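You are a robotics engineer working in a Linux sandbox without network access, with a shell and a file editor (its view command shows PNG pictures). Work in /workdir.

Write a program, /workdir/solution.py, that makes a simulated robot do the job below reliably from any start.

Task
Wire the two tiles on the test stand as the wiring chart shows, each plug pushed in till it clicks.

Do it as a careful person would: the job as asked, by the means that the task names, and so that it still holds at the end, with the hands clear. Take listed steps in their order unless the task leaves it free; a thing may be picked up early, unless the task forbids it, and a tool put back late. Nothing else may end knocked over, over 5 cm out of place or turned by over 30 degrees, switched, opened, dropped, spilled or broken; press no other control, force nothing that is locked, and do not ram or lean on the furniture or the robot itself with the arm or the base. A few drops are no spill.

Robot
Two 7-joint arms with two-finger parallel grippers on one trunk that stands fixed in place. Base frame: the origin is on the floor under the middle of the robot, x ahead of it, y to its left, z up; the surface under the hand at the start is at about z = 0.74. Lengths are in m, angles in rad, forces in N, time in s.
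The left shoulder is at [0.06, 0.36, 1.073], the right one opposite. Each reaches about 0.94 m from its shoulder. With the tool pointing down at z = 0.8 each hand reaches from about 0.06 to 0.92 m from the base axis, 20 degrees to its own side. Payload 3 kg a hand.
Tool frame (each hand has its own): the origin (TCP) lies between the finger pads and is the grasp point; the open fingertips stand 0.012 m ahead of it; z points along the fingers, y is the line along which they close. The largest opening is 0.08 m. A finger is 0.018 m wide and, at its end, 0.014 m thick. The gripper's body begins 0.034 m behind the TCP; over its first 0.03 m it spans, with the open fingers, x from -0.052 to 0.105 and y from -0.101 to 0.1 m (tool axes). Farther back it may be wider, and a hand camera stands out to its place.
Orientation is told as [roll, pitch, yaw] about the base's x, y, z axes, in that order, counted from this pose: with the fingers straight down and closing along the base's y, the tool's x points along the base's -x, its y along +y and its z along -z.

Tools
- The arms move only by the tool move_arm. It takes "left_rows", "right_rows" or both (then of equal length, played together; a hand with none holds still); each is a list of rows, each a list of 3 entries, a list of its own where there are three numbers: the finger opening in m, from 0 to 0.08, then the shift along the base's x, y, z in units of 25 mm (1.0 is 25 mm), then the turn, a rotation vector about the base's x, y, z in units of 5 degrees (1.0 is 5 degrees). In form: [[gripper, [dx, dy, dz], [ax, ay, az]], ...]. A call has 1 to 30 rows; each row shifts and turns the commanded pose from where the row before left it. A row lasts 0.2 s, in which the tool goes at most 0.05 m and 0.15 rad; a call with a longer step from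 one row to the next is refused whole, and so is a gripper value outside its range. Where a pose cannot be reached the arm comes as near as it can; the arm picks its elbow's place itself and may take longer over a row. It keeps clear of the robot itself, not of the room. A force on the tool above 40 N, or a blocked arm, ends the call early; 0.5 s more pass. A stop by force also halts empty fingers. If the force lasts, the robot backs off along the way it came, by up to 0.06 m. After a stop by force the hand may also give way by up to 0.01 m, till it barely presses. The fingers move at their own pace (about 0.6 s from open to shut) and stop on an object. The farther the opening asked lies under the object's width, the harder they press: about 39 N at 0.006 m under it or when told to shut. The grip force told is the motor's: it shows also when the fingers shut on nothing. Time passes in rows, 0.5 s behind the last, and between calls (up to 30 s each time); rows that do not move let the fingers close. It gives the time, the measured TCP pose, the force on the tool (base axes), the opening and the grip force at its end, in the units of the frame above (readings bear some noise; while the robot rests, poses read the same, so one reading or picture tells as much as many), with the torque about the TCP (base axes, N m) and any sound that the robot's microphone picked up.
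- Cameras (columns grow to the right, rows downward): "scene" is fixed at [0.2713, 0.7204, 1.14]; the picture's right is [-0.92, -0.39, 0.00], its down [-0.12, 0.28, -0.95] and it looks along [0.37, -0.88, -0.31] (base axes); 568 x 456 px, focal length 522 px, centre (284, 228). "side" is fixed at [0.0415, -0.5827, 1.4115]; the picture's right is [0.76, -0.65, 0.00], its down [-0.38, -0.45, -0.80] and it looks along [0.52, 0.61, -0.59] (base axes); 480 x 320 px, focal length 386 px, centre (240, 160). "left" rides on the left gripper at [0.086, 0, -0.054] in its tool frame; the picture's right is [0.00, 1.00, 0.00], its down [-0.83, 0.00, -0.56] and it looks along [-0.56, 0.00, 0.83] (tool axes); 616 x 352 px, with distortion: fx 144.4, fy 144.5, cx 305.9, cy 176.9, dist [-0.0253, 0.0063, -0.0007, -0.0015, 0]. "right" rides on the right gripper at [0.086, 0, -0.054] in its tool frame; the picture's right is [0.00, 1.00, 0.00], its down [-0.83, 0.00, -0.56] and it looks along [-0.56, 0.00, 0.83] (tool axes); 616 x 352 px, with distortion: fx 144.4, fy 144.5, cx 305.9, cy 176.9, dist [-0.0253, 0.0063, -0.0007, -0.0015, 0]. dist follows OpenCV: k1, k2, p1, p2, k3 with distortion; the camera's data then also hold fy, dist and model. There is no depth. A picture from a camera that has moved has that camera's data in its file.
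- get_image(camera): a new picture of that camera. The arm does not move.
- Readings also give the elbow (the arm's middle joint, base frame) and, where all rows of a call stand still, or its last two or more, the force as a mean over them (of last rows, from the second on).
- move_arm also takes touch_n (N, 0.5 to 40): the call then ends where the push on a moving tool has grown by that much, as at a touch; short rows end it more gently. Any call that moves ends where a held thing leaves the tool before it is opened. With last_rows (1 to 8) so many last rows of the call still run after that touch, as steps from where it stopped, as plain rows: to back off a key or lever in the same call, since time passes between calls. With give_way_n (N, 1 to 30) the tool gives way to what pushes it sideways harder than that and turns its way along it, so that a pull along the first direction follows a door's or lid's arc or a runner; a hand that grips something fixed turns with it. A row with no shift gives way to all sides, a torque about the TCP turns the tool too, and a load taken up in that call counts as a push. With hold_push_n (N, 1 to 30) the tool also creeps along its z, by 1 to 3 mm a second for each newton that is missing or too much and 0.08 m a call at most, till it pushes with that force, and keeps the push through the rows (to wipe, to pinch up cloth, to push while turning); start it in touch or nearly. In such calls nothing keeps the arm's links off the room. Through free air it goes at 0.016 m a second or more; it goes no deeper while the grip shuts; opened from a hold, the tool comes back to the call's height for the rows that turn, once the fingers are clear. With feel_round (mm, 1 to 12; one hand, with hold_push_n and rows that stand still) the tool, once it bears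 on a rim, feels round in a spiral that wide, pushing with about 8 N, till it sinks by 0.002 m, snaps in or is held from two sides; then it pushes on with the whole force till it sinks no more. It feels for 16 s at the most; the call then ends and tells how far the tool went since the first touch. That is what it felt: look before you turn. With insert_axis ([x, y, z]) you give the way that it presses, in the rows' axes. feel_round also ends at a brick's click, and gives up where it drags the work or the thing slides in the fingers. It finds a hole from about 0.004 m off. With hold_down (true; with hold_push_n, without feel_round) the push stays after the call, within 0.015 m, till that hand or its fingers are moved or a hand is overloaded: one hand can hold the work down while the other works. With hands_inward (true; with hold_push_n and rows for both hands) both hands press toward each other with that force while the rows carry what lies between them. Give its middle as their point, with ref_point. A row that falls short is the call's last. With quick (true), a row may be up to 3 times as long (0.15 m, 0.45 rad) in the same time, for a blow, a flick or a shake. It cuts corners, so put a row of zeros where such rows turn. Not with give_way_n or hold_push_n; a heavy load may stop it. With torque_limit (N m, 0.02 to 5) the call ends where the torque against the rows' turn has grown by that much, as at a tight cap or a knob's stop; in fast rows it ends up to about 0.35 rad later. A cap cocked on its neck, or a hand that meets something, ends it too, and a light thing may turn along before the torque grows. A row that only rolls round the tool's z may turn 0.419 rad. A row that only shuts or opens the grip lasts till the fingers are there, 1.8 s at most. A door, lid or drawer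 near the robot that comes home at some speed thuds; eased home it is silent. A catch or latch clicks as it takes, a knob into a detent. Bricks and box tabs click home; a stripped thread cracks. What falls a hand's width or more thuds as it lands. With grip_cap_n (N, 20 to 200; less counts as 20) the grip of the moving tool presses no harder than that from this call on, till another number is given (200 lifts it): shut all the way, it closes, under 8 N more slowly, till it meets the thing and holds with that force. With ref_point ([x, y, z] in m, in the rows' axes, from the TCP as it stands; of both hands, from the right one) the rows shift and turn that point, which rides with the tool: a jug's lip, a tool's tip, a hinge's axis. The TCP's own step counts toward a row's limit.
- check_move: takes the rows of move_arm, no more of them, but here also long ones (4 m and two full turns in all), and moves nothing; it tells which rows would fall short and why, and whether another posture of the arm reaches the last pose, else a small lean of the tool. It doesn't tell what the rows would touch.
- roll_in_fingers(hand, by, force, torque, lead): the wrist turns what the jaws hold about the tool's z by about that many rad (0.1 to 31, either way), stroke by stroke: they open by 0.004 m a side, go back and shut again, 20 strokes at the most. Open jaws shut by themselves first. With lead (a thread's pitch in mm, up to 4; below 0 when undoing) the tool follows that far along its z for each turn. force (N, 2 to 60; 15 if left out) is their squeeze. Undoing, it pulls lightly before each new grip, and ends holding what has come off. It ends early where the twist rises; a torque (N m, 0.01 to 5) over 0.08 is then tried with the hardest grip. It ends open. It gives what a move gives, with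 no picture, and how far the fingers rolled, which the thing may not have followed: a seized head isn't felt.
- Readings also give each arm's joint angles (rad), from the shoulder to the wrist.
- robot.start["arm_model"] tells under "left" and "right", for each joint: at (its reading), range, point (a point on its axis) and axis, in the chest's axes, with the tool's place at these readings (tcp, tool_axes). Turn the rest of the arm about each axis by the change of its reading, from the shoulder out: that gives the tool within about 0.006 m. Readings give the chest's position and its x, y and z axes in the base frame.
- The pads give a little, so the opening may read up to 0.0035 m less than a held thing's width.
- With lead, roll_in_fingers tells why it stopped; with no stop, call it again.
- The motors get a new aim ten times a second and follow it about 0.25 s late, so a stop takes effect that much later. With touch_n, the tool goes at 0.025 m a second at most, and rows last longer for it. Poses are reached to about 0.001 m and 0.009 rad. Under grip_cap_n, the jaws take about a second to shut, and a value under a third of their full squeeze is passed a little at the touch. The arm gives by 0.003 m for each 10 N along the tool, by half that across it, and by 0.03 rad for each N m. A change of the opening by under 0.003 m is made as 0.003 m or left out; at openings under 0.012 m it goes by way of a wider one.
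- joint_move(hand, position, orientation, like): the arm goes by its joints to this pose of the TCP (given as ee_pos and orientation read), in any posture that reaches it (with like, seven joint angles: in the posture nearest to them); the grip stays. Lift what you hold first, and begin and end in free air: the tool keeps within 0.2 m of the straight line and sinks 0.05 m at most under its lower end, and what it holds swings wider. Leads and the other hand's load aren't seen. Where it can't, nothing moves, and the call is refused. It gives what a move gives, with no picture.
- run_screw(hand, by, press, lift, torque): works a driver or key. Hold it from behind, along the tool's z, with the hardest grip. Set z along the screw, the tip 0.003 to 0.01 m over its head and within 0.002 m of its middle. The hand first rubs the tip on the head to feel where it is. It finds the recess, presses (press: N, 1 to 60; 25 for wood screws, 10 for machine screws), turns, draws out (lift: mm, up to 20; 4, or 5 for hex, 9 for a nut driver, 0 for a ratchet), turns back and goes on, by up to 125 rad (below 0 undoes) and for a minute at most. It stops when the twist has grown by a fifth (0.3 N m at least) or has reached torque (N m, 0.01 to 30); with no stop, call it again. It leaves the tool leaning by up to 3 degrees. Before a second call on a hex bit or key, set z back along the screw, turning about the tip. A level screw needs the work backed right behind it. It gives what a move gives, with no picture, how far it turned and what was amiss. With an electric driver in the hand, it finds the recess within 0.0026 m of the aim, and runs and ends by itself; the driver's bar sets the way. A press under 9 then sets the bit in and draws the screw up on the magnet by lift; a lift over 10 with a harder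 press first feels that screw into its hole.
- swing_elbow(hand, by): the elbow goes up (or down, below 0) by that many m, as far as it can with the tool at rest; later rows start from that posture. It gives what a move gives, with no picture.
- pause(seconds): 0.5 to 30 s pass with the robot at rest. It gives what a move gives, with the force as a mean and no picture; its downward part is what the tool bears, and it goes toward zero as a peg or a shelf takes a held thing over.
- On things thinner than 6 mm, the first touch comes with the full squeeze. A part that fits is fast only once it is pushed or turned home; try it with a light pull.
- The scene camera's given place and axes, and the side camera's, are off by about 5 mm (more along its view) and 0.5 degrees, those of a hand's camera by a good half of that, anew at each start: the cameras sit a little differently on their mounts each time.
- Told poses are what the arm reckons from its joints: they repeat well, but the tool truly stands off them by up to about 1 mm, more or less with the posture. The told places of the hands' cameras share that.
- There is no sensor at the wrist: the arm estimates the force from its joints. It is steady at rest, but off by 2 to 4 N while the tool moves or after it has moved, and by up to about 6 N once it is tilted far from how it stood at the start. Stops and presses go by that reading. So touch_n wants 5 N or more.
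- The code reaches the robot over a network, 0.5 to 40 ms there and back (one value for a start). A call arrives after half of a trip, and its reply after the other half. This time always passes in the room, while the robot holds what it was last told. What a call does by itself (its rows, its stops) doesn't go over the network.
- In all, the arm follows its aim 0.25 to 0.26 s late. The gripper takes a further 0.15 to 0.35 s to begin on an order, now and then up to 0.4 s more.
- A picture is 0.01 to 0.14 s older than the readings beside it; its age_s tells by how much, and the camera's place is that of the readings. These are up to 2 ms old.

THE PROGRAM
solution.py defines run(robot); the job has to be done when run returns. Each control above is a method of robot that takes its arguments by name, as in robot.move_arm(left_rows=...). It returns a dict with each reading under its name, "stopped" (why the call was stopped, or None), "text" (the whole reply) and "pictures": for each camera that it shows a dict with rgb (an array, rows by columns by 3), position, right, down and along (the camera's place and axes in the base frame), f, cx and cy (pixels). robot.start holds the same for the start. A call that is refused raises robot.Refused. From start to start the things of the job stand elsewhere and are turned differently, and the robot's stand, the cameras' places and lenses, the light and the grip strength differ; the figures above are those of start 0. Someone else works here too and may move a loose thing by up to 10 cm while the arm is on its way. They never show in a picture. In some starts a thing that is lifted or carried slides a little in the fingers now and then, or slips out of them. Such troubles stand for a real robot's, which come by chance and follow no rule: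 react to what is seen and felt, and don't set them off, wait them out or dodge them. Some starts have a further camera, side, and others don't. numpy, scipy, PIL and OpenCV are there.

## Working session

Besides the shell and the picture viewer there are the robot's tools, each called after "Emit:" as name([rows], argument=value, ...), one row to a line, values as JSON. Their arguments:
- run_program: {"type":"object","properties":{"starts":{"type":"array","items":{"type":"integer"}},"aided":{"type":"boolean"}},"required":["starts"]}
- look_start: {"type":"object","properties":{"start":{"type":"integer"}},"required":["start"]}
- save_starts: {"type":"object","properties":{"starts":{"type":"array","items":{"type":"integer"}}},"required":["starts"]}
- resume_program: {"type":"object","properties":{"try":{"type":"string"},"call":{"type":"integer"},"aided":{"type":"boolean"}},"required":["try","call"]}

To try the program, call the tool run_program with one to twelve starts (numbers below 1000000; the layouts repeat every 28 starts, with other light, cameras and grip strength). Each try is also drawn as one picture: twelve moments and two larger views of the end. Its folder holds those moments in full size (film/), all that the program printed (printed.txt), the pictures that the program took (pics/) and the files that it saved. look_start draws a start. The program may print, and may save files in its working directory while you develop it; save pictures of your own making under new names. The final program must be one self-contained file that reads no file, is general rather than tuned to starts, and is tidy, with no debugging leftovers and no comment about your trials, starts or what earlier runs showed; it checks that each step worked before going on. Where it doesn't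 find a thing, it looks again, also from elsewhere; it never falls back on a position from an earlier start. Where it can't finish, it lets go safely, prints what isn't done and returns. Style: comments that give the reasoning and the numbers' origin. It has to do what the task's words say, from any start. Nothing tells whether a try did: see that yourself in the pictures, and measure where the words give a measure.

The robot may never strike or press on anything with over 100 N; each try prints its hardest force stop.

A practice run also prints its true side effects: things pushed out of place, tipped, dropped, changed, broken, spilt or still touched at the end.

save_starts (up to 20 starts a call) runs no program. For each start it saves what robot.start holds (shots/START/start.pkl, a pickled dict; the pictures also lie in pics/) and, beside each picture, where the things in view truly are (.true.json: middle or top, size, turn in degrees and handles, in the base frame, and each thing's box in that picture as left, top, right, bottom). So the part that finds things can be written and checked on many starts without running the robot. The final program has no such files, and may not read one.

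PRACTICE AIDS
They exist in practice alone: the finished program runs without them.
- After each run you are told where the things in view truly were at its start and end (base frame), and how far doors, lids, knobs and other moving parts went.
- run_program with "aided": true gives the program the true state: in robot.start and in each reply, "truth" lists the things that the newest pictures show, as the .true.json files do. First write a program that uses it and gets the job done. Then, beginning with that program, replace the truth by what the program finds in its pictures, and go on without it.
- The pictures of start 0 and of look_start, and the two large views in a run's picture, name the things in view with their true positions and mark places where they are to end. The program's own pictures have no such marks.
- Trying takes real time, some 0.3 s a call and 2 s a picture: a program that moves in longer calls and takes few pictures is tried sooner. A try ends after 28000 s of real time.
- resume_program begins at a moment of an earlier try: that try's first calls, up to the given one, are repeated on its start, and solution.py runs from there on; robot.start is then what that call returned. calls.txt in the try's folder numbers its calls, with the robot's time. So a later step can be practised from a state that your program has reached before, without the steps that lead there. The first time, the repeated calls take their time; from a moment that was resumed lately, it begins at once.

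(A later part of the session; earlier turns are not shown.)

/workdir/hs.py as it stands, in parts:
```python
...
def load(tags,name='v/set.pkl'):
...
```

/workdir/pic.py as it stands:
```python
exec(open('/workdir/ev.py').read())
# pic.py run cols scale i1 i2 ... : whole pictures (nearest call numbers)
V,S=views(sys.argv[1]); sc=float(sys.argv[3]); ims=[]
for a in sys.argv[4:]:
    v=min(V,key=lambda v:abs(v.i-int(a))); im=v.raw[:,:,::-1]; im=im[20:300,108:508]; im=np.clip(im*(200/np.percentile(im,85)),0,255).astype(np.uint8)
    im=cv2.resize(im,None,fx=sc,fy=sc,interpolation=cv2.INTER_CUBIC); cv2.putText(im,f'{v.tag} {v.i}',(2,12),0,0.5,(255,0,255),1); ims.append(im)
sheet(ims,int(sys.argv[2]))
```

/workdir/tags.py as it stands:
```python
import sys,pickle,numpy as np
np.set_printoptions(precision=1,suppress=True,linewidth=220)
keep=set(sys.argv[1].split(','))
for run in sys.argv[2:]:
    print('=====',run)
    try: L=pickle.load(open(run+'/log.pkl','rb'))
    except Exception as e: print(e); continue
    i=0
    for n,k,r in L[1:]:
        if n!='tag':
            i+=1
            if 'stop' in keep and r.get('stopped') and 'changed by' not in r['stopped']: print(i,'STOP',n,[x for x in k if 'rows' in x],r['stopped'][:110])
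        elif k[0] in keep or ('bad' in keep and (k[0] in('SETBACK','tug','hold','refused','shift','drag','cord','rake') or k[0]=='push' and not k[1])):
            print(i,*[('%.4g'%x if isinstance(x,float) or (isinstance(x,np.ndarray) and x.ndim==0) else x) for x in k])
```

View /workdir/v/m.png

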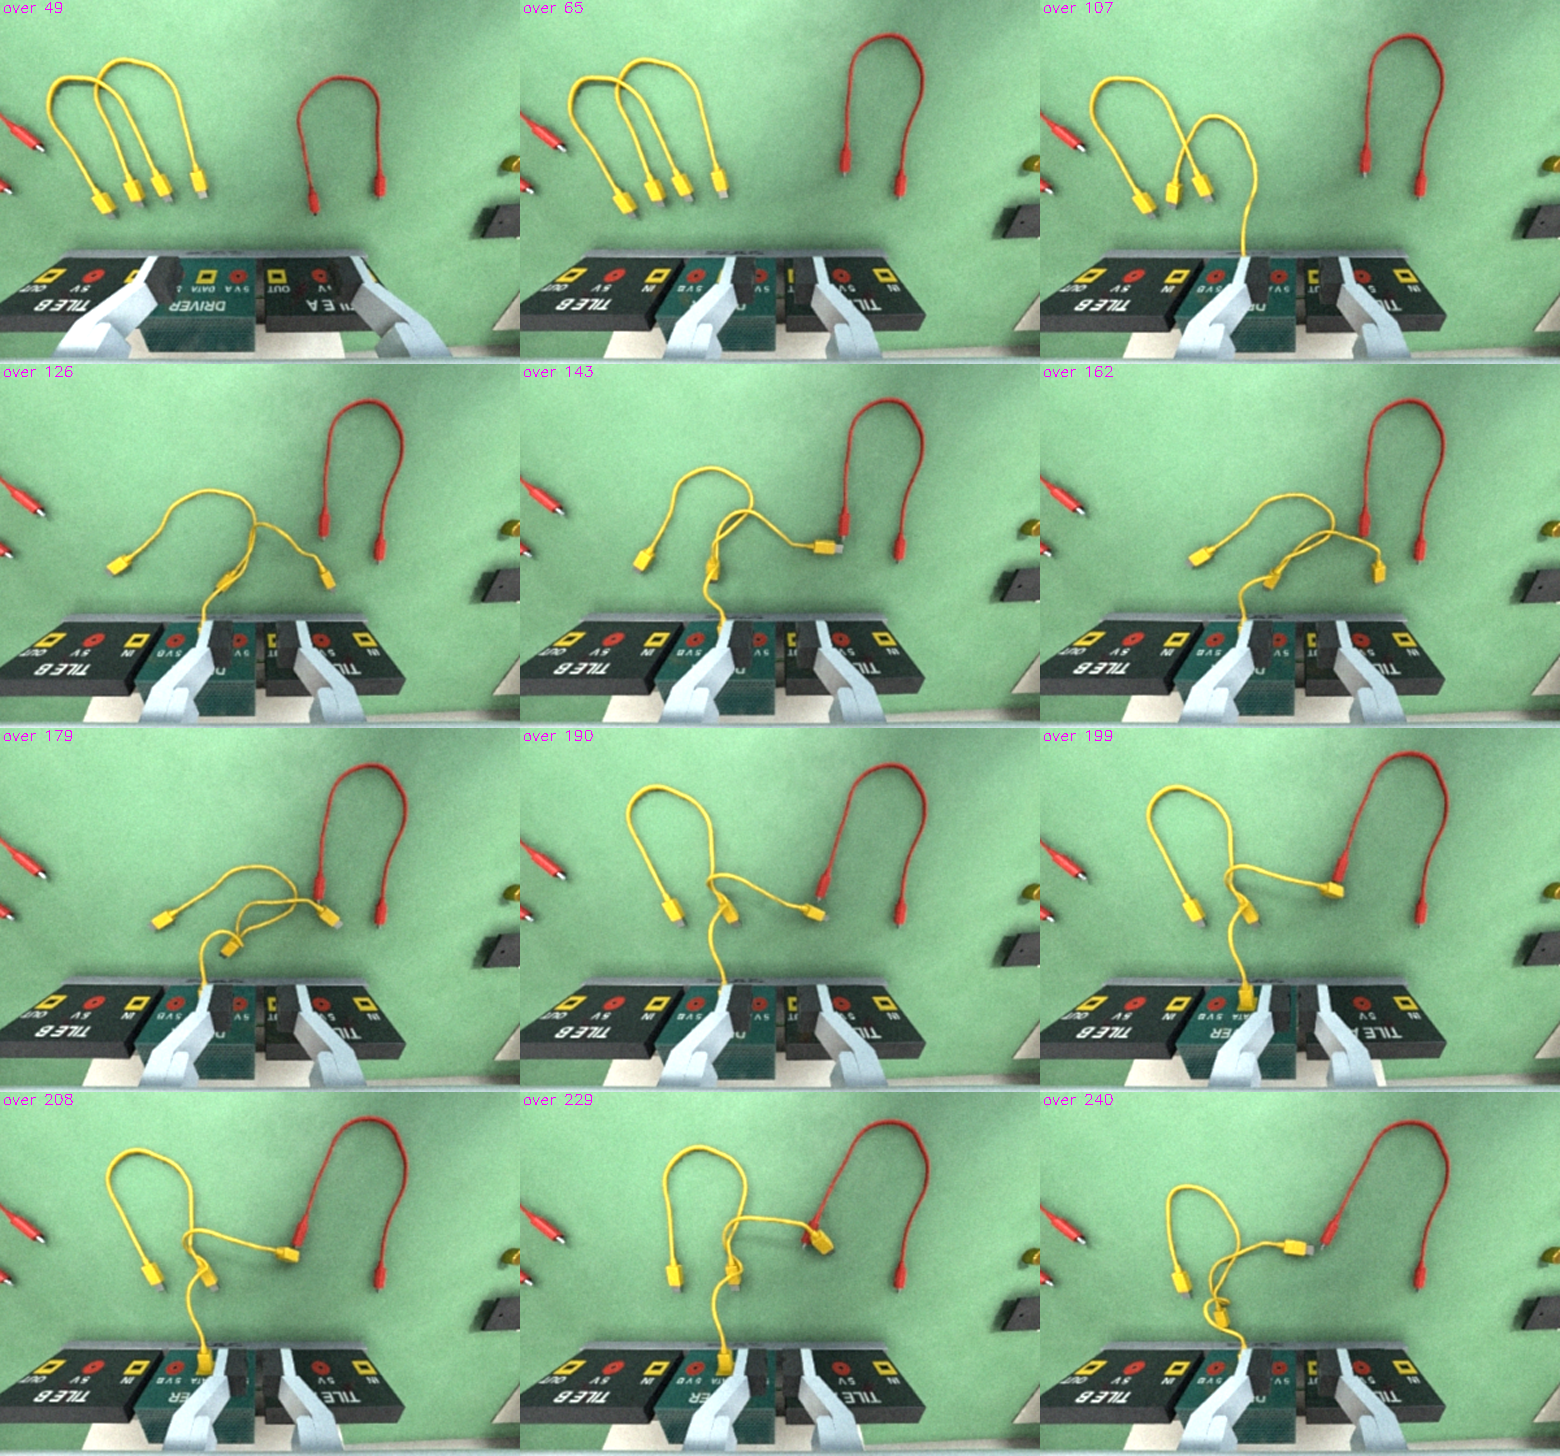

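```bash
cd /workdir; export OMP_NUM_THREADS=1; cat calls.py; python3 calls.py runs/018_start19 55 59 | cut -c1-330; python3 calls.py runs/018_start21 247 251 | cut -c1-330; python3 calls.py runs/018_start21 396 402 | cut -c1-330; python3 calls.py runs/017_start17 269 273 | cut -c1-330;  python3 calls.py runs/017_start10 122 126 | cut -c1-330
```

```text
import sys,pickle,numpy as np
np.set_printoptions(precision=3,suppress=True,linewidth=220)
L=pickle.load(open(sys.argv[1]+'/log.pkl','rb')); a,b=int(sys.argv[2]),int(sys.argv[3]); i=0
for n,k,r in L[1:]:
    if n=='tag':
        if a<=i<=b and k[0]!='pic': print('   #',*[str(x)[:60] for x in k])
        continue
    i+=1
    if not a<=i<=b: continue
    if n=='get_image':
        st=[(t['centre'],t['yaw'],t['tilt']) for t in r.get('truth',[]) if 'stand' in t['name']]; print(i,'pic',k['camera'],st); continue
    h=k.get('hand') or ('left' if 'left_rows' in k else 'right')
    if h+'_ee_pos' in r: print(i,n[:5],h[0],np.array(r[h+'_ee_pos']),np.array(r[h+'_force']).round(0),r[h+'_width'],r.get('heard',''),(r['stopped'] or '')[:80])
55 move_ l [0.664 0.24  0.804] [-0. -0.  2.] 0.0253  
56 pic left [([0.776, 0.009, 0.801], -88.0, 0)]
   # fit r(-234 58 h0) 0.3 -1 1.06 1.07
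57 move_ l [0.664 0.24  0.755] [-2.  0.  3.] 0.0253  stopped in row 2 (left hand): the force on the tool passed its limit at 40 N (th
58 move_ l [0.664 0.24  0.755] [-2.  0.  2.] 0.0126  
   # width 0.0126 [-0.251  0.226  0.485] [-1.5  0.4  2.3]
59 move_ l [0.621 0.245 0.775] [-1. -0.  0.] 0.0126  
247 pic left [([0.704, 0.029, 0.801], -93.0, 0)]
   # fit y(-66 158 h81) -0.4 -1 1.02 0.99
248 move_ l [0.507 0.103 0.755] [-1.  0.  1.] 0.0281  
249 move_ l [0.506 0.104 0.755] [ 0.  0. -1.] 0.0152  stopped in row 1 (left hand): the force on the tool passed its limit at 40 N (th
   # width 0.0152 [-0.865  0.585 -0.521] [ 0.4  0.2 -0.8]
250 move_ l [0.624 0.231 0.862] [-2. -1. -1.] 0.0152  
251 move_ l [0.624 0.232 0.862] [-2. -1. -1.] 0.0152  
396 move_ l [0.506 0.22  0.82 ] [-0. -1.  0.] 0.0233  
397 move_ l [0.507 0.221 0.753] [-1.  0.  1.] 0.0233  stopped in row 2 (left hand): the force on the tool changed by as much as was as
398 move_ l [0.507 0.221 0.753] [-1.  0.  0.] 0.003  
   # cord 0.003 [0.202 0.223 0.408] [-0.7  0.5  0. ]
399 move_ l [ 0.555 -0.091  0.762] [-0.  5.  0.] 0.003  stopped in row 11 (left hand): the force on the tool changed by as much as was a
400 move_ l [ 0.556 -0.088  0.762] [0. 4. 1.] 0.0155  
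401 move_ l [ 0.557 -0.085  0.761] [-0.  2. -1.] 0.0237  
402 move_ l [ 0.558 -0.081  0.921] [  3.  22. -15.] 0.0222  
269 move_ l [0.584 0.127 0.803] [-3.  0. -0.] 0.0265  
270 pic left [([0.771, 0.016, 0.801], -89.0, 0)]
   # fit r(-111 139 h-32) 0.9 0 1.04 1.07
271 move_ l [0.584 0.126 0.755] [-3. -1. -0.] 0.0265  stopped in row 2 (left hand): the force on the tool passed its limit at 40 N (th
272 move_ l [0.584 0.126 0.755] [-2. -1. -0.] 0.0125  
   # width 0.0125 [-0.411 -0.001  1.826] [-2.4 -1.4 -0.5]
273 move_ l [0.676 0.085 0.862] [-5.  0. -3.] 0.0125  
122 move_ r [0.768 0.058 0.884] [ 0.  1. -0.] 0.0  
123 move_ r [0.768 0.058 0.88 ] [-0.  1. -0.] 0.0  
124 move_ r [0.768 0.058 0.878] [-0. -0. -1.] 0.0036  stopped in row 4 (right hand): the force on the tool passed its limit at 40 N (t
125 move_ r [0.768 0.058 0.878] [-3. -0.  6.] 0.0002  
126 move_ r [0.768 0.058 0.878] [-6. -2. 14.] 0.0002  
```

```bash
cd /workdir; export OMP_NUM_THREADS=1; cat > sm.py <<'E'
import pickle,sys,numpy as np
# stand motion per run, from the truth
for r in sys.argv[1:]:
    L=[(n,k,x) for n,k,x in pickle.load(open(r+'/log.pkl','rb')) if n!='tag']; last=None; out=''
    for i,(n,k,x) in enumerate(L):
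        for t in x.get('truth',[]) if x else []:
            if t['name']=='tile test stand':
                c=np.r_[t['centre'][:2],t['yaw']]
                if last is None: first=last=c
                if np.linalg.norm((c-last)[:2])>0.0025 or abs(c[2]-last[2])>0.7: out+=' %d:(%.0f %.0f %.1f)'%(i,*(c-first)*(1e3,1e3,1)); last=c
    print(r[5:],out)
E
python3 sm.py runs/017_* runs/018_*
```

```text
017_start10 
017_start11 
017_start12 
017_start13 
017_start14 
017_start15 
017_start16  162:(1 0 -1.0) 183:(5 0 -2.0) 188:(8 0 -3.0) 190:(8 0 -2.0)
017_start17 
017_start7 
017_start8 
017_start9 
018_start18 
018_start19 
018_start20 
018_start21  402:(-3 -6 1.0) 524:(-21 -18 6.0)
018_start22 
018_start23 
018_start24 
018_start25 
018_start26 
018_start27 
```

```bash
cd /workdir; export OMP_NUM_THREADS=1; python3 pic.py runs/018_start21 3 1.3 281 290 331 342 382 394 453 483 510 566 588 614
```

```text
(no output)
```

View /workdir/v/m.png

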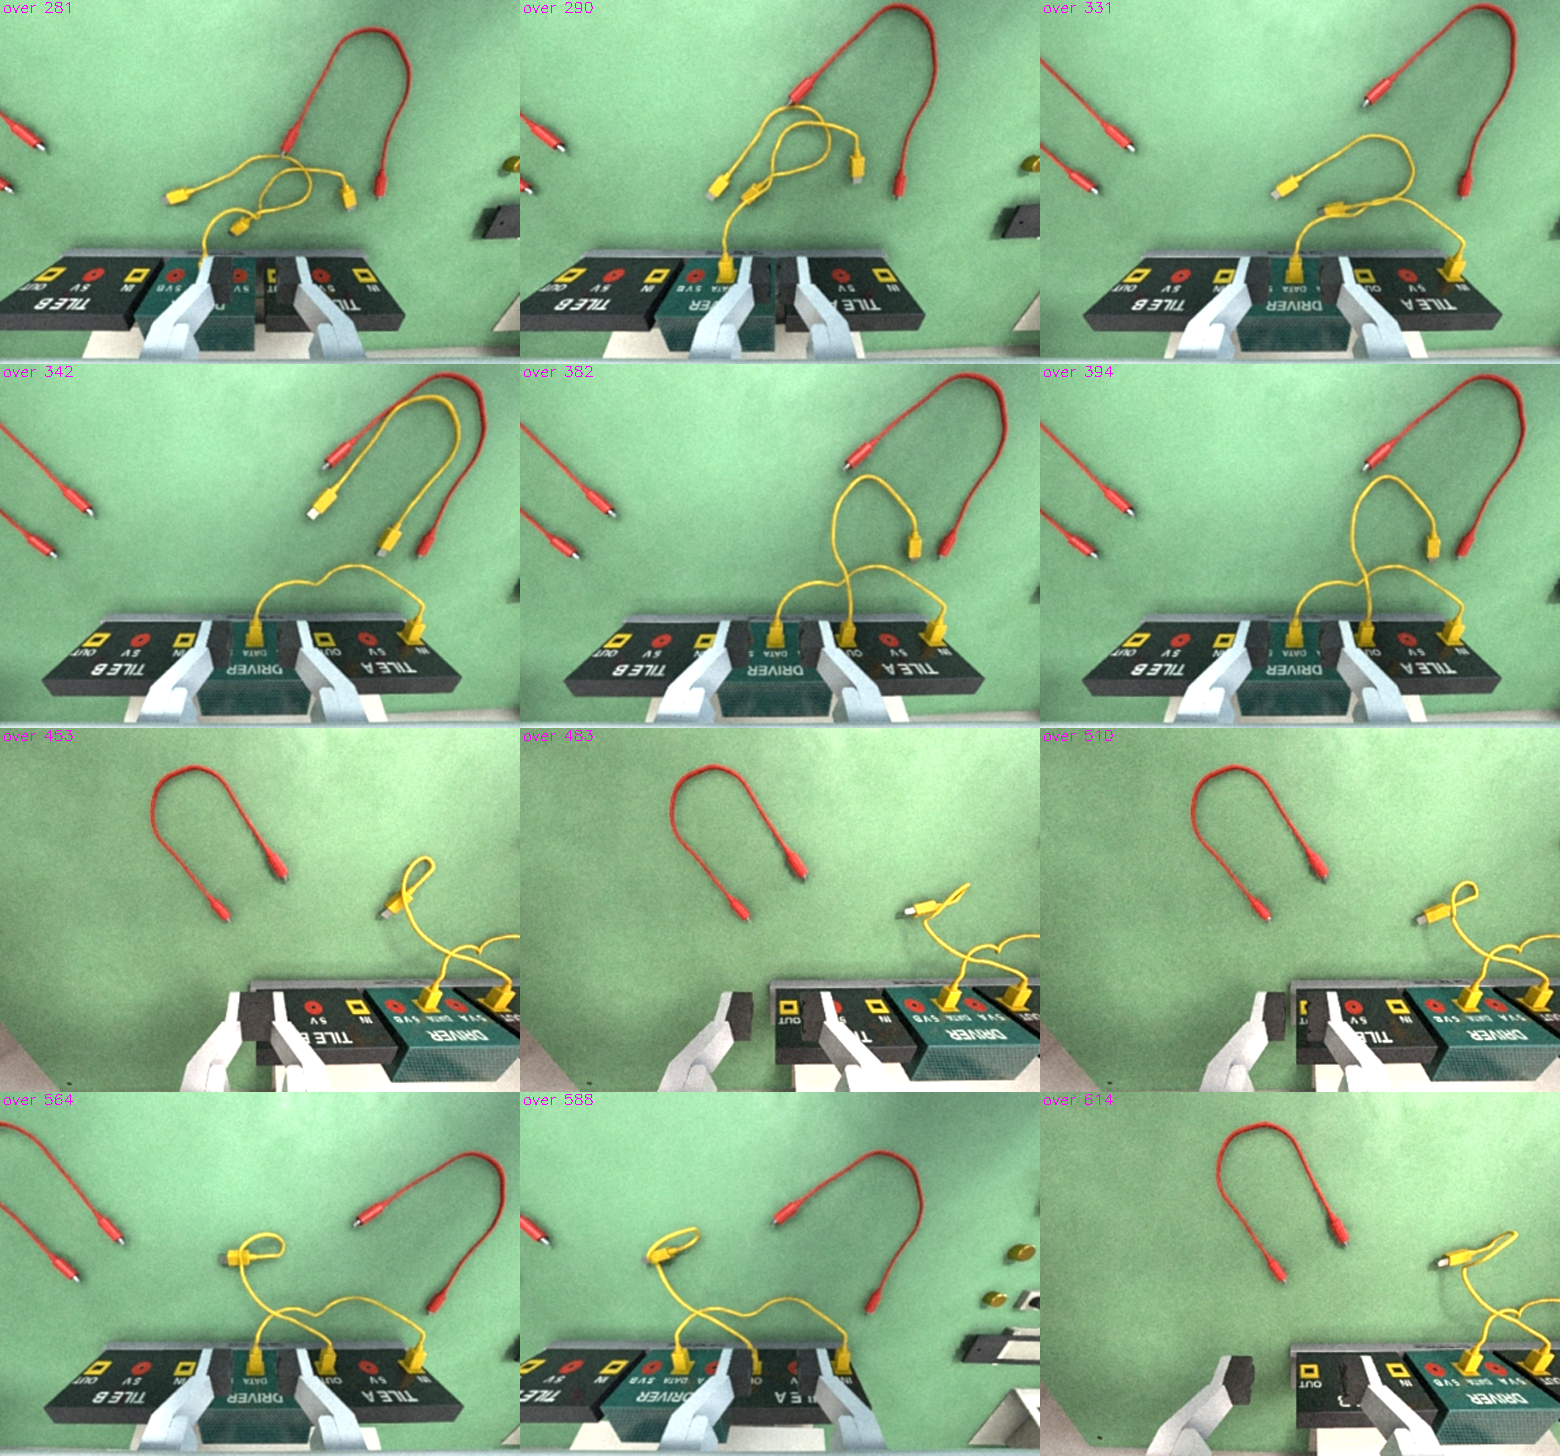

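```bash
cd /workdir; export OMP_NUM_THREADS=1; cat > st1.py <<'E'
import pickle,sys,numpy as np
np.set_printoptions(precision=1,suppress=True,linewidth=220)
# held records that look odd or are followed by a failed push; cross reach
cross=[]
for r in sys.argv[1:]:
    L=pickle.load(open(r+'/log.pkl','rb')); i=0; last={}
    for n,k,x in L[1:]:
        if n!='tag':
            i+=1
            if n=='joint_move': cross.append((k['position'][1]*(1 if k['hand']=='left' else -1),r[5:],i,k['hand'],np.round(k['position'],2).tolist()))
            if n=='get_image': T=x.get('truth',[])
            else: R=x
            continue
        if k[0] in('pick','fit','width'): last[k[0]]=(i,k[1:])
        if k[0]=='held':
            h=last['pick'][1][0]; p=np.array(R[h+'_ee_pos']); t=min([t for t in T if t['name'].endswith('plug')],key=lambda t:np.linalg.norm(np.array(t['centre'])-p))
            last['held']='%s %d %s slid %s pitch %.1f like %.2f | true tilt %s dz %.1f | pick %s fit %s'%(r[5:],i,k[1][0],k[3],k[4],k[5],t['tilt'],(t['centre'][2]-p[2])*1e3,last['pick'][1][1:3],last['fit'][1][1:3])
            if abs(k[4])>3.5 or abs(k[3][2])>2.5: print(last['held']); last['held']=None
        if k[0]=='push' and not k[1]:
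            if last['held']: print(last['held'])
            print('    PUSH',k[3][:100],k[4])
for c in sorted(cross)[:8]: print(c)
E
python3 st1.py runs/016_* runs/017_* runs/018_* | cut -c1-210
```

```text
016_start3 95 y slid [-0.1  0.5 -0.5] pitch 8.1 like 1.06 | true tilt 97 dz -9.4 | pick ('y(-200 76 h9)', array([ 0., 23.])) fit (np.float64(-0.1), 1)
    PUSH  1:-1 2:9 4:8 6:12 6:19 6:25 6:31 tcp d 23.3
016_start3 121 y slid [ 0.   0.4 -0.5] pitch 8.1 like 1.05 | true tilt 99 dz -9.3 | pick ('y(-200 76 h9)', array([ 0., 23.])) fit (np.float64(-0.1), 1)
    PUSH  -0:-1 2:7 2:13 4:12 5:14 6:20 6:27 6:33 8:29 8:36 10:2 tcp d 19.3
016_start3 140 y slid [-1.5  0.5  0.2] pitch 11.6 like 1.08 | true tilt 101 dz -9.1 | pick ('y(-200 76 h9)', array([ 0., 23.])) fit (np.float64(-0.1), 1)
016_start3 203 y slid [ 0.6  0.5 -3.3] pitch 7.6 like 1.04 | true tilt 98 dz -13.9 | pick ('y(-123 54 h-1)', array([ 0., 23.])) fit (np.float64(1.0), -1)
    PUSH  0:1 1:14 1:16 tcp d 28.9
016_start3 224 y slid [ 0.7  0.5 -3.2] pitch 7.0 like 1.04 | true tilt 98 dz -13.8 | pick ('y(-123 54 h-1)', array([ 0., 23.])) fit (np.float64(1.0), -1)
    PUSH  -0:-0 2:6 3:13 3:16 5:15 5:24 5:29 5:34 6:4 tcp d 24.8
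016_start3 241 y slid [ 0.2  0.5 -4.5] pitch 11.5 like 1.06 | true tilt 101 dz -14.4 | pick ('y(-123 54 h-1)', array([ 0., 23.])) fit (np.float64(1.0), -1)
016_start6 245 r slid [-2.1  0.6  0.7] pitch 4.6 like 1.06 | true tilt 90 dz -9.6 | pick ('r(-190 139 h14)', array([ 0., 23.])) fit (np.float64(1.5), 0)
016_start6 288 r slid [-1.3  0.7  0.3] pitch 1.0 like 1.07 | true tilt 90 dz -9.5 | pick ('r(-265 144 h47)', array([ 0., 23.])) fit (np.float64(1.1), -1)
    PUSH  0:1 3:10 4:13 4:17 5:23 5:25 6:32 tcp d 21.7
016_start6 313 r slid [-1.1  0.6  0.7] pitch 6.6 like 1.08 | true tilt 96 dz -9.7 | pick ('r(-265 144 h47)', array([ 0., 23.])) fit (np.float64(1.1), -1)
    PUSH  -0:1 2:10 3:14 3:18 3:24 4:31 4:34 6:35 7:35 8:6 tcp d 19.0
016_start6 331 r slid [-3.4  0.7  0.5] pitch 12.4 like 1.08 | true tilt 100 dz -8.6 | pick ('r(-265 144 h47)', array([ 0., 23.])) fit (np.float64(1.1), -1)
017_start13 188 y slid [ 1.1  0.5 -0.9] pitch 3.7 like 1.05 | true tilt 96 dz -9.8 | pick ('y(-5 106 h34)', array([ 0., 23.])) fit (np.float64(2.1), -6)
    PUSH  -0:2 2:10 4:10 4:14 4:20 4:24 5:31 tcp d 24.9
017_start13 213 y slid [ 0.9  0.6 -0.7] pitch 5.7 like 1.06 | true tilt 96 dz -8.9 | pick ('y(-5 106 h34)', array([ 0., 23.])) fit (np.float64(2.1), -6)
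017_start14 117 y slid [-0.2  1.3  0.4] pitch 5.0 like 1.07 | true tilt 95 dz -8.7 | pick ('y(-69 71 h6)', array([ 0., 23.])) fit (np.float64(0.4), 0)
017_start14 220 y slid [1.4 1.4 0. ] pitch 1.6 like 1.03 | true tilt 92 dz -7.9 | pick ('y(192 62 h-15)', array([12., 23.])) fit (np.float64(-1.1), 2)
    PUSH  -2:4 -2:17 tcp d 32.6
017_start15 61 y slid [ 3.9  0.7 -1.6] pitch 0.6 like 0.95 | true tilt 92 dz -10.8 | pick ('y(29 157 h-24)', array([ 0., 23.])) fit (np.float64(3.7), -1)
    PUSH  -3:8 -3:23 tcp d 34.3
017_start15 81 y slid [ 3.9  0.7 -1.1] pitch 3.7 like 0.99 | true tilt 96 dz -10.2 | pick ('y(29 157 h-24)', array([ 0., 23.])) fit (np.float64(3.7), -1)
017_start16 141 y slid [ 0.1  0.2 -0.7] pitch 3.7 like 1.07 | true tilt 96 dz -9.6 | pick ('y(-95 112 h33)', array([ 0., 23.])) fit (np.float64(2.0), -6)
    PUSH  -0:0 2:6 4:8 4:13 5:18 5:21 6:25 9:24 9:29 14:0 tcp d 15.4
017_start16 168 y slid [-0.7  0.1 -0.6] pitch 3.9 like 1.05 | true tilt 96 dz -9.0 | pick ('y(-95 112 h33)', array([ 0., 23.])) fit (np.float64(2.0), -6)
    PUSH  -0:0 3:5 4:8 6:8 6:14 7:19 7:23 9:22 12:20 14:20 17:17 18:21 20:21 22:20 24:22 26:21 tcp d 2.4
017_start16 193 y slid [-2.4 -0.2 -1. ] pitch 7.2 like 1.08 | true tilt 97 dz -9.1 | pick ('y(-95 112 h33)', array([ 0., 23.])) fit (np.float64(2.0), -6)
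017_start16 437 r slid [-0.9  0.   1.8] pitch -4.8 like 1.05 | true tilt 86 dz -8.0 | pick ('r(-40 190 h-98)', array([ 0., 23.])) fit (np.float64(-1.7), 7)
017_start17 356 r slid [-0.  -0.3 -1. ] pitch -6.4 like 1.06 | true tilt 90 dz -8.1 | pick ('r(293 132 h-51)', array([ 0., 23.])) fit (np.float64(-0.8), 0)
017_start8 72 y slid [-2.2  1.   0.8] pitch 6.7 like 1.07 | true tilt 95 dz -8.8 | pick ('y(-184 56 h1)', array([ 0., 23.])) fit (np.float64(1.1), 0)
017_start8 131 y slid [-2.1  1.   0.8] pitch 6.6 like 1.05 | true tilt 95 dz -8.9 | pick ('y(-221 101 h5)', array([ 0., 23.])) fit (np.float64(1.6), -2)
017_start8 161 y slid [-1.8  1.   0.4] pitch 6.4 like 1.07 | true tilt 94 dz -8.6 | pick ('y(-222 100 h4)', array([ 0., 23.])) fit (np.float64(0.9), 0)
017_start8 300 y slid [-0.4  1.1  2.3] pitch 5.0 like 1.00 | true tilt 91 dz -6.9 | pick ('y(24 92 h20)', array([ 0., 23.])) fit (np.float64(1.1), -2)
017_start8 334 y slid [-1.2  1.1 -0. ] pitch -3.7 like 1.04 | true tilt 90 dz -8.2 | pick ('y(-104 177 h75)', array([ 0., 23.])) fit (np.float64(0.3), -4)
018_start21 119 y slid [-0.4  2.1  0.1] pitch 6.7 like 1.07 | true tilt 97 dz -7.7 | pick ('y(109 104 h-22)', array([ 0., 23.])) fit (np.float64(0.8), -1)
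018_start21 155 y slid [0.1 2.  0.6] pitch 6.2 like 1.06 | true tilt 95 dz -7.3 | pick ('y(-135 118 h87)', array([ 0., 23.])) fit (np.float64(1.5), 10)
018_start21 252 y slid [ 0.2  2.2 -6.8] pitch 2.5 like 1.05 | true tilt 93 dz -14.6 | pick ('y(-66 157 h81)', array([ 0., 23.])) fit (np.float64(-0.4), -1)
    PUSH  -1:4 -1:17 tcp d 30.7
018_start21 272 y slid [ 0.9  2.1 -7.1] pitch 0.9 like 1.03 | true tilt 93 dz -14.7 | pick ('y(-66 157 h81)', array([ 0., 23.])) fit (np.float64(-0.4), -1)
018_start22 260 y slid [-1.5  1.6  1.5] pitch -4.1 like 1.03 | true tilt 87 dz -6.7 | pick ('y(-48 152 h58)', array([ 0., 23.])) fit (np.float64(0.4), -3)
018_start25 243 r slid [0.1 1.6 0.4] pitch 0.6 like 1.04 | true tilt 90 dz -10.4 | pick ('r(-199 145 h-32)', array([ 0., 23.])) fit (np.float64(-0.2), 0)
    PUSH  0:-0 2:6 3:9 4:13 5:19 5:22 6:26 6:30 7:33 tcp d 20.0
018_start25 270 r slid [-1.2  1.6  0.3] pitch 8.9 like 1.07 | true tilt 96 dz -9.1 | pick ('r(-199 145 h-32)', array([ 0., 23.])) fit (np.float64(-0.2), 0)
018_start26 230 r slid [0.4 1.7 0.1] pitch -0.4 like 1.03 | true tilt 90 dz -10.9 | pick ('r(-23 151 h14)', array([ 0., 23.])) fit (np.float64(1.3), -2)
    PUSH  0:-0 3:6 5:9 5:12 7:14 7:15 8:19 10:23 11:25 12:27 14:27 15:29 16:33 tcp d 12.4
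018_start26 261 r slid [-2.2  1.9 -1.4] pitch 6.7 like 1.08 | true tilt 94 dz -10.6 | pick ('r(-23 151 h14)', array([ 0., 23.])) fit (np.float64(1.3), -2)
018_start26 420 r slid [ 0.4 -0.3 -0.6] pitch -4.2 like 1.03 | true tilt 90 dz -9.2 | pick ('r(219 112 h-15)', array([ 0., 23.])) fit (np.float64(-0.2), 0)
018_start27 103 y slid [-0.7  2.2  0.6] pitch 3.9 like 1.04 | true tilt 94 dz -8.0 | pick ('y(-48 115 h-0)', array([ 0., 23.])) fit (np.float64(1.6), -2)
018_start27 342 r slid [ 1.   0.6 -0.6] pitch 3.7 like 1.01 | true tilt 93 dz -10.1 | pick ('r(284 140 h32)', array([ 0., 23.])) fit (np.float64(0.5), -2)
(-0.20448691535869437, '018_start20', 176, 'left', [0.63, -0.2, 0.93])
(-0.1730757490749093, '017_start16', 324, 'left', [0.67, -0.17, 0.93])
(-0.14585519200617394, '017_start13', 177, 'left', [0.63, -0.15, 0.93])
(-0.13750846305864936, '017_start10', 192, 'left', [0.67, -0.14, 0.93])
(-0.13403049117463045, '018_start27', 179, 'left', [0.65, -0.13, 0.93])
(-0.12325033462542148, '017_start14', 209, 'left', [0.61, -0.12, 0.93])
(-0.11206429606941927, '016_start6', 193, 'left', [0.66, -0.11, 0.93])
(-0.11015187332261414, '017_start7', 175, 'left', [0.54, -0.11, 0.93])
```

```bash
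cd /workdir; export OMP_NUM_THREADS=1; cat > tt.py <<'E'
import pickle,sys,numpy as np
np.set_printoptions(precision=1,suppress=True,linewidth=220)
# truth of the plug nearest the tool at each call
L=[(n,k,x) for n,k,x in pickle.load(open(sys.argv[1]+'/log.pkl','rb'))[1:] if n!='tag']; h=sys.argv[4]
for i,(n,k,x) in enumerate(L,1):
    if h+'_ee_pos' in x: R=x
    if int(sys.argv[2])<=i<=int(sys.argv[3]):
        p=np.array(R[h+'_ee_pos']); T=[t for t in x.get('truth',[]) if t['name'].endswith('plug')]
        t=min(T,key=lambda t:np.linalg.norm(np.array(t['centre'])-p)) if T else None
        print(i,n[:5],p*1e3,np.degrees(R[h+'_orientation']),R[h+'_width'],R[h+'_gripper_force'],np.array(R[h+'_force']),t and ((np.array(t['centre'])-p)*1e3,t['yaw'],t['tilt']))
E
python3 tt.py runs/017_start8 64 73 left;  python3 tt.py runs/018_start21 111 120 left; python3 tt.py runs/018_start21 245 253 left
```

```text
64 get_i [651.2 116.3 880.5] [ -0.3 -23.4  -0.5] 0.0279 0.1 [0.  0.9 2.1] (array([   5.8,    0.7, -133.5]), -88.0, 90)
65 move_ [652.  116.9 804.8] [ -0.3 -23.3  -0.5] 0.0279 0.1 [1.1 0.3 0.4] (array([  5. ,   0.1, -57.8]), -88.0, 90)
66 move_ [652.2 117.  805.1] [ -0.3 -23.4  -0.5] 0.0279 0.0 [1.  0.3 0.5] (array([  4.8,   0. , -58.1]), -88.0, 90)
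67 get_i [652.2 117.  805.1] [ -0.3 -23.4  -0.5] 0.0279 0.0 [1.  0.3 0.5] (array([  4.8,   0. , -58.1]), -88.0, 90)
68 move_ [652.1 117.2 755.8] [ -0.1 -22.8   1.5] 0.0279 0.1 [ 1.  -1.2  0.7] (array([ 4.9, -0.2, -8.8]), -88.0, 90)
69 move_ [652.1 117.2 755.8] [ -0.1 -22.8   1.5] 0.0152 41.8 [ 1.2 -1.2  0.6] (array([ 4.9, -0.2, -8.8]), -88.0, 90)
70 move_ [662.  129.1 861.9] [  0.3 -23.2  -1.5] 0.0152 41.4 [-1.3  0.1  0. ] (array([ 6. , -0.1, -8.9]), -91.0, 95)
71 move_ [661.8 129.3 861.8] [  0.3 -23.1  -1.4] 0.0152 42.0 [-1.5  0.1 -0.1] (array([ 5.2, -0.3, -8.8]), -91.0, 95)
72 get_i [661.8 129.3 861.8] [  0.3 -23.1  -1.4] 0.0152 42.0 [-1.5  0.1 -0.1] (array([ 5.2, -0.3, -8.8]), -91.0, 95)
73 move_ [662.8 154.6 861.6] [  0.2 -22.8  -1.4] 0.0152 42.2 [-0.1 -0.8  0.2] (array([ 5.2,  0.4, -8.6]), -91.0, 94)
111 get_i [546.7 -68.6 880.6] [  0.1 -22.8 -25.1] 0.0292 0.1 [-2.1 -0.7 -1. ] (array([   6.3,   -1.4, -133.6]), -112.0, 90)
112 move_ [549.2 -66.8 805.6] [  0.1 -22.8 -25.2] 0.0292 0.1 [-1.1 -0.8  0.2] (array([  3.8,  -3.2, -58.6]), -112.0, 90)
113 move_ [549.2 -66.7 805.6] [  0.1 -22.8 -25.1] 0.0292 0.1 [-1.2 -0.8 -0.2] (array([  3.8,  -3.3, -58.6]), -112.0, 90)
114 get_i [549.2 -66.7 805.6] [  0.1 -22.8 -25.1] 0.0292 0.1 [-1.2 -0.8 -0.2] (array([  3.8,  -3.3, -58.6]), -112.0, 90)
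115 move_ [548.8 -66.5 755.5] [  0.1 -23.4 -22.2] 0.0292 0.0 [-0.8  0.3 -0.7] (array([ 4.2, -3.5, -8.5]), -112.0, 90)
116 move_ [547.6 -65.9 755.4] [ -0.1 -23.1 -21.8] 0.0152 40.6 [-0.7 -0.8 -1.2] (array([ 5.4, -2.1, -8.4]), -112.0, 90)
117 move_ [623.9 231.2 861.7] [  0.1 -23.1  -3.6] 0.0152 41.1 [-0.6 -1.2 -0.1] (array([ 6.1, -0.2, -7.7]), -94.0, 97)
118 move_ [623.9 231.1 861.7] [  0.1 -23.1  -3.6] 0.0152 41.2 [-0.6 -1.  -0.1] (array([ 6.1, -0.1, -7.7]), -94.0, 97)
119 get_i [623.9 231.1 861.7] [  0.1 -23.1  -3.6] 0.0152 41.2 [-0.6 -1.  -0.1] (array([ 6.1, -0.1, -7.7]), -94.0, 97)
120 move_ [625.1 256.9 862.3] [  0.1 -23.1  -3.6] 0.0152 41.0 [-1.4 -2.  -1.3] (array([ 5.9,  0.1, -8.3]), -94.0, 97)
245 move_ [506.8 103.9 805.8] [  0.  -23.2  77.5] 0.0281 0.1 [-1.6  0.3 -0.1] (array([  3.2,   5.1, -58.8]), 168.0, 89)
246 move_ [506.8 103.7 806.1] [  0.  -23.2  77.5] 0.0281 0.1 [-1.6  0.5 -0.2] (array([  3.2,   5.3, -59.1]), 168.0, 89)
247 get_i [506.8 103.7 806.1] [  0.  -23.2  77.5] 0.0281 0.1 [-1.6  0.5 -0.2] (array([  3.2,   5.3, -59.1]), 168.0, 89)
248 move_ [507.  103.1 755.2] [  0.5 -22.9  77.8] 0.0281 0.1 [-1.4  0.4  1.1] (array([ 3. ,  5.9, -8.2]), 168.0, 89)
249 move_ [506.1 103.7 755.1] [  0.6 -22.9  77.8] 0.0152 41.5 [ 0.4  0.2 -0.8] (array([ 0.9,  5.3, -8.1]), 167.0, 89)
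250 move_ [624.2 231.1 861.8] [  0.3 -23.2  -3.3] 0.0152 41.4 [-1.9 -0.9 -0.8] (array([  4.8,  -0.1, -14.8]), 87.0, 93)
251 move_ [624.1 231.6 861.6] [  0.3 -23.1  -3.3] 0.0152 41.3 [-1.9 -1.4 -1.2] (array([  4.9,   0.4, -14.6]), 87.0, 93)
252 get_i [624.1 231.6 861.6] [  0.3 -23.1  -3.3] 0.0152 41.3 [-1.9 -1.4 -1.2] (array([  4.9,   0.4, -14.6]), 87.0, 93)
253 move_ [625.1 257.8 862.6] [ -0.3 -23.   -3.4] 0.0152 41.0 [-2.1 -1.2 -0.8] (array([  4.9,   0.2, -14.6]), 87.0, 93)
```

```bash
cd /workdir; export OMP_NUM_THREADS=1; cat pf.py; python3 pf.py runs/016_* runs/017_* runs/018_* | cut -c1-200; python3 tags.py push runs/018_start25 runs/018_start26 runs/017_start16 | cut -c1-170
```

```text
import sys,pickle,numpy as np
np.set_printoptions(precision=0,suppress=True,linewidth=200)
for run in sys.argv[1:]:
    L=pickle.load(open(run+'/log.pkl','rb')); h=[k for n,k,r in L if n=='tag' and k[0]=='cal'][-1][5]; A=np.array([[np.sin(h),-np.cos(h),0],[-np.cos(h),-np.sin(h),0],[0,0,1]]); seq=None; out=[]
    for n,k,r in L:
        if n=='tag' and k[0]=='held': col=k[1][0]
        if n=='tag' and k==('pic','front'): seq=[]; rest=last
        elif n=='tag' and k[0]=='push':
            F=np.array(seq); i=F[:,1].argmax(); j=min(2,len(F)-1); out.append('%s%s %.0f(%.0f %.0f|%.0f %.0f)'%(col,'-+'[k[1]],F[i,1],F[j,0],F[j,2],F[i,0],F[i,2])); seq=None
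        elif n=='move_arm':
            hand='left' if 'left_rows' in k else 'right'; last=A@r[hand+'_force']
            if seq is not None and np.any(k[hand+'_rows'][0][1]): seq.append(last-rest)
    print(run[5:],' '.join(out))
016_start3 y- 31(-2 3|-6 8) y- 36(-3 6|-6 11) y+ 11(1 1|-0 3) y- 16(1 3|1 3) y- 34(1 2|5 7) y+ 18(1 -1|3 1) y+ 13(0 1|2 2) y+ 21(-1 -2|-4 3) r+ 14(-0 1|-0 4) r+ 17(-1 1|-5 3) r+ 20(-2 3|0 4) r+ 14(2 -
016_start6 y+ 15(-1 1|-2 2) y+ 23(-3 1|-2 4) y+ 23(0 2|5 6) y+ 19(-1 1|-1 4) r+ 18(-2 4|-1 6) r- 32(-4 1|-5 6) r- 35(-0 3|-4 5) r+ 22(-1 2|-2 5) r+ 13(4 3|5 4) r+ 22(1 3|5 6)
017_start10 y+ 17(1 1|-3 4) y+ 23(1 2|-2 6) y+ 14(-1 2|1 4) y+ 20(-1 2|-4 3) r+ 11(-1 -1|-2 3) r+ 15(-6 0|-8 3) r+ 20(4 4|5 4) r+ 17(2 -1|4 2)
017_start11 y+ 24(-2 0|-6 3) y+ 17(-2 4|-3 7) y+ 17(-1 -1|2 4) y+ 24(-1 1|-3 3) r+ 11(-2 3|-4 3) r+ 21(-4 4|-6 7) r+ 16(1 4|1 4) r+ 21(2 0|6 4)
017_start12 y+ 16(1 1|1 3) y+ 21(-3 2|-5 4) y+ 15(2 -3|2 -0) y+ 18(-1 0|-3 3) r+ 13(-1 -1|0 0) r+ 11(-3 0|-4 1) r+ 15(1 1|4 2) r+ 17(3 2|5 5)
017_start13 y+ 27(-1 2|-5 6) y+ 13(1 -1|0 -0) y+ 15(-0 1|1 4) y- 31(-3 2|-12 6) y+ 23(-3 -0|-8 2) r+ 20(-2 0|-5 3) r+ 18(-3 1|-8 4) r+ 12(-0 2|-1 1) r+ 12(2 -1|2 1)
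017_start14 y+ 13(-3 1|-5 2) y+ 19(-1 2|-1 6) y+ 20(1 2|4 4) y- 17(-1 2|-1 2) y+ 17(-1 2|-4 4) r+ 11(-4 1|-4 2) r+ 17(-1 -2|-2 -1) r+ 20(-2 1|0 2) r+ 18(-0 -4|4 -1)
017_start15 y- 23(-6 6|-6 6) y+ 30(-5 4|-8 8) y+ 19(-3 1|-4 3) y+ 14(-3 -0|-1 2) y+ 18(-2 -0|-5 3) r+ 18(-2 0|-3 1) r+ 16(-3 3|-4 4) r+ 10(0 -1|0 0) r+ 13(-1 -1|-1 -2)
017_start16 y+ 14(3 2|4 5) y- 29(-1 -0|-3 7) y- 24(-1 -2|-2 3) y+ 22(3 1|3 6) y+ 17(-1 2|2 4) y+ 13(0 -1|-0 0) r+ 17(-1 2|0 4) r+ 9(-2 3|-1 4) r+ 18(1 1|5 3) r+ 16(1 2|2 2)
017_start17 y+ 17(-3 -0|-6 3) y+ 10(-2 -0|-3 1) y+ 18(-2 1|2 4) y+ 19(-2 3|-5 4) r+ 17(-2 1|-3 3) r+ 8(0 -1|0 1) r+ 20(1 0|2 2) r+ 14(1 -2|1 0)
017_start7 y+ 15(-2 0|-1 4) y+ 13(-2 -0|-4 2) y+ 15(0 2|2 3) y+ 25(1 -1|-5 4) r+ 14(-1 0|-3 2) r+ 15(-2 2|-6 4) r+ 21(0 -0|1 3) r+ 20(0 2|1 4)
017_start8 y+ 21(1 -1|-0 3) y+ 18(-0 0|3 2) y+ 16(2 0|1 0) y+ 15(-1 2|-2 4) r+ 16(-4 1|-5 4) r+ 12(-2 0|-4 2) r+ 20(-1 2|1 6) r+ 20(2 2|4 3)
017_start9 y+ 11(0 2|1 2) y+ 17(-1 -3|-6 1) y+ 17(-1 1|2 5) y+ 22(-1 -0|-5 4) r+ 12(-2 -0|-3 -0) r+ 12(-4 1|-4 3) r+ 14(-2 1|-1 4) r+ 16(-0 1|1 3)
018_start18 y+ 17(-4 0|-5 3) y+ 16(0 3|2 6) y+ 19(-2 2|2 5) y+ 14(0 -1|1 1) r+ 11(1 -0|-1 4) r+ 16(-1 2|-3 3) r+ 15(-0 2|2 4) r+ 14(2 2|5 3)
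018_start19 y+ 18(-2 -0|-6 2) y+ 23(-1 2|-2 6) y+ 23(-1 -0|-0 3) y+ 24(-3 0|-5 4) r+ 15(-2 1|-2 4) r+ 11(-3 1|-3 1) r+ 15(2 4|2 5) r+ 10(2 -0|3 2)
018_start20 y+ 15(-0 1|0 1) y+ 15(-1 1|0 3) y+ 22(0 3|2 5) y+ 25(-1 2|-5 6) r+ 15(-3 0|-4 2) r+ 13(-2 3|-3 4) r+ 20(-0 2|1 5) r+ 17(3 -0|5 1)
018_start21 y+ 17(-2 -1|-6 4) y- 17(-3 4|-3 4) y+ 15(-1 -1|-4 2) y+ 13(-1 -2|-2 1) r+ 15(-3 2|-5 4) r+ 17(-5 -2|-5 2) r+ 14(0 4|-0 5) r+ 10(2 -1|3 1)
018_start22 y+ 22(-0 2|-2 6) y+ 13(-3 1|-3 1) y+ 14(-1 1|1 3) y+ 22(0 2|-2 4) r+ 19(-2 1|-3 2) r+ 21(-3 1|-5 5) r+ 23(-2 -0|2 8) r+ 13(1 3|0 2)
018_start23 y+ 13(0 -1|-2 1) y+ 11(0 2|-0 4) y+ 15(-0 2|2 5) y+ 14(-1 1|-2 2) r+ 14(-1 2|-1 3) r+ 11(-3 3|-3 4) r+ 15(1 4|2 6) r+ 13(0 -0|2 2)
018_start24 y+ 13(0 4|3 5) y+ 14(-0 4|-2 5) y+ 21(-1 1|2 5) y+ 19(-1 -1|-5 2) r+ 16(-3 1|-4 2) r+ 17(-3 0|-6 3) r+ 18(1 2|1 2) r+ 13(5 3|3 4)
018_start25 y+ 14(-0 1|1 2) y+ 14(-1 1|-1 4) y+ 16(0 1|2 4) y+ 12(-3 -1|-4 0) r- 33(-2 2|-6 5) r+ 17(-4 3|-5 5) r+ 18(-2 3|-4 4) r+ 13(1 2|1 2) r+ 15(-1 2|-1 3)
018_start26 y+ 12(-2 2|-3 3) y+ 18(1 0|2 5) y+ 15(2 -1|5 1) y+ 20(-0 -1|-2 3) r- 33(1 1|-3 4) r+ 17(-0 -0|-2 3) r+ 20(-2 3|-1 6) r+ 17(4 4|5 4) r+ 11(2 2|3 3)
018_start27 y+ 24(-1 2|-4 7) y+ 14(-0 -0|-0 2) y+ 16(1 0|4 3) y+ 19(-4 3|-4 5) r+ 13(-2 2|-2 3) r+ 12(-0 1|-2 0) r+ 16(2 1|2 3) r+ 16(1 3|3 4)
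===== runs/018_start25
82 push True None  -1:1 3:5 5:5 6:7 7:10 8:14 11:10 tcp d 18.7
123 push True None  0:-1 3:5 6:4 6:7 7:11 8:14 12:9 tcp d 17.1
180 push True None  -0:1 3:6 5:4 6:9 7:13 8:16 11:12 tcp d 18.2
222 push True None  0:0 3:5 5:6 6:10 8:13 10:10 12:11 tcp d 17.6
265 push False None  0:-0 2:6 3:9 4:13 5:19 5:22 6:26 6:30 7:33 tcp d 20.0
311 push True None  1:-2 3:6 4:9 5:13 6:17 8:16 10:15 tcp d 18.3
434 push True None  0:0 4:2 5:4 6:7 7:11 8:15 8:18 12:16 tcp d 15.4
485 push True None  -0:0 3:6 4:9 5:13 7:13 9:13 tcp d 19.1
525 push True None  -0:1 3:6 5:8 6:14 7:14 9:15 tcp d 19.1
===== runs/018_start26
81 push True None  0:0 4:4 5:5 6:8 7:12 10:11 12:11 tcp d 18.5
124 push True None  -0:0 3:6 6:3 6:9 7:15 8:18 11:13 13:14 tcp d 17.1
166 push True None  -0:1 5:3 6:5 7:7 7:10 9:15 12:10 tcp d 18.1
209 push True None  -0:1 4:6 6:6 7:8 8:12 9:15 9:20 13:14 tcp d 17.0
256 push False None  0:-0 3:6 5:9 5:12 7:14 7:15 8:19 10:23 11:25 12:27 14:27 15:29 16:33 tcp d 12.4
335 push True None  -0:1 3:7 4:9 5:14 6:18 8:17 10:16 tcp d 18.5
386 push True None  0:-0 3:5 4:8 5:11 6:15 7:20 11:14 tcp d 17.4
440 push True None  -1:-0 3:5 4:9 5:12 6:14 8:16 10:17 tcp d 18.6
480 push True None  -0:1 4:4 6:7 7:10 9:11 11:11 tcp d 17.4
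===== runs/017_start16
120 push True None  -0:1 3:7 5:5 6:9 7:14 9:14 12:12 tcp d 17.7
164 push False stopped in row 2 (right hand): the force on the tool passed its limit at 40 N (the readings are from after the stop); the commanded pose is now the measure
188 push False None  -0:0 3:5 4:8 6:8 6:14 7:19 7:23 9:22 12:20 14:20 17:17 18:21 20:21 22:20 24:22 26:21 tcp d 2.4
236 push True None  0:1 3:6 4:10 7:9 8:13 9:16 9:22 13:13 tcp d 16.8
313 push True None  -0:2 3:5 5:5 6:8 7:13 8:17 11:11 tcp d 18.7
355 push True None  -0:1 3:4 6:3 6:6 7:9 8:13 11:8 tcp d 18.1
396 push True None  0:0 3:6 5:10 5:13 7:16 8:17 10:17 tcp d 17.4
455 push True None  0:0 4:4 5:7 7:9 9:9 tcp d 20.2
498 push True None  1:1 3:3 4:7 6:10 6:13 7:17 9:16 11:18 tcp d 16.7
539 push True None  0:2 3:6 4:9 5:11 6:15 9:17 tcp d 19.4
```

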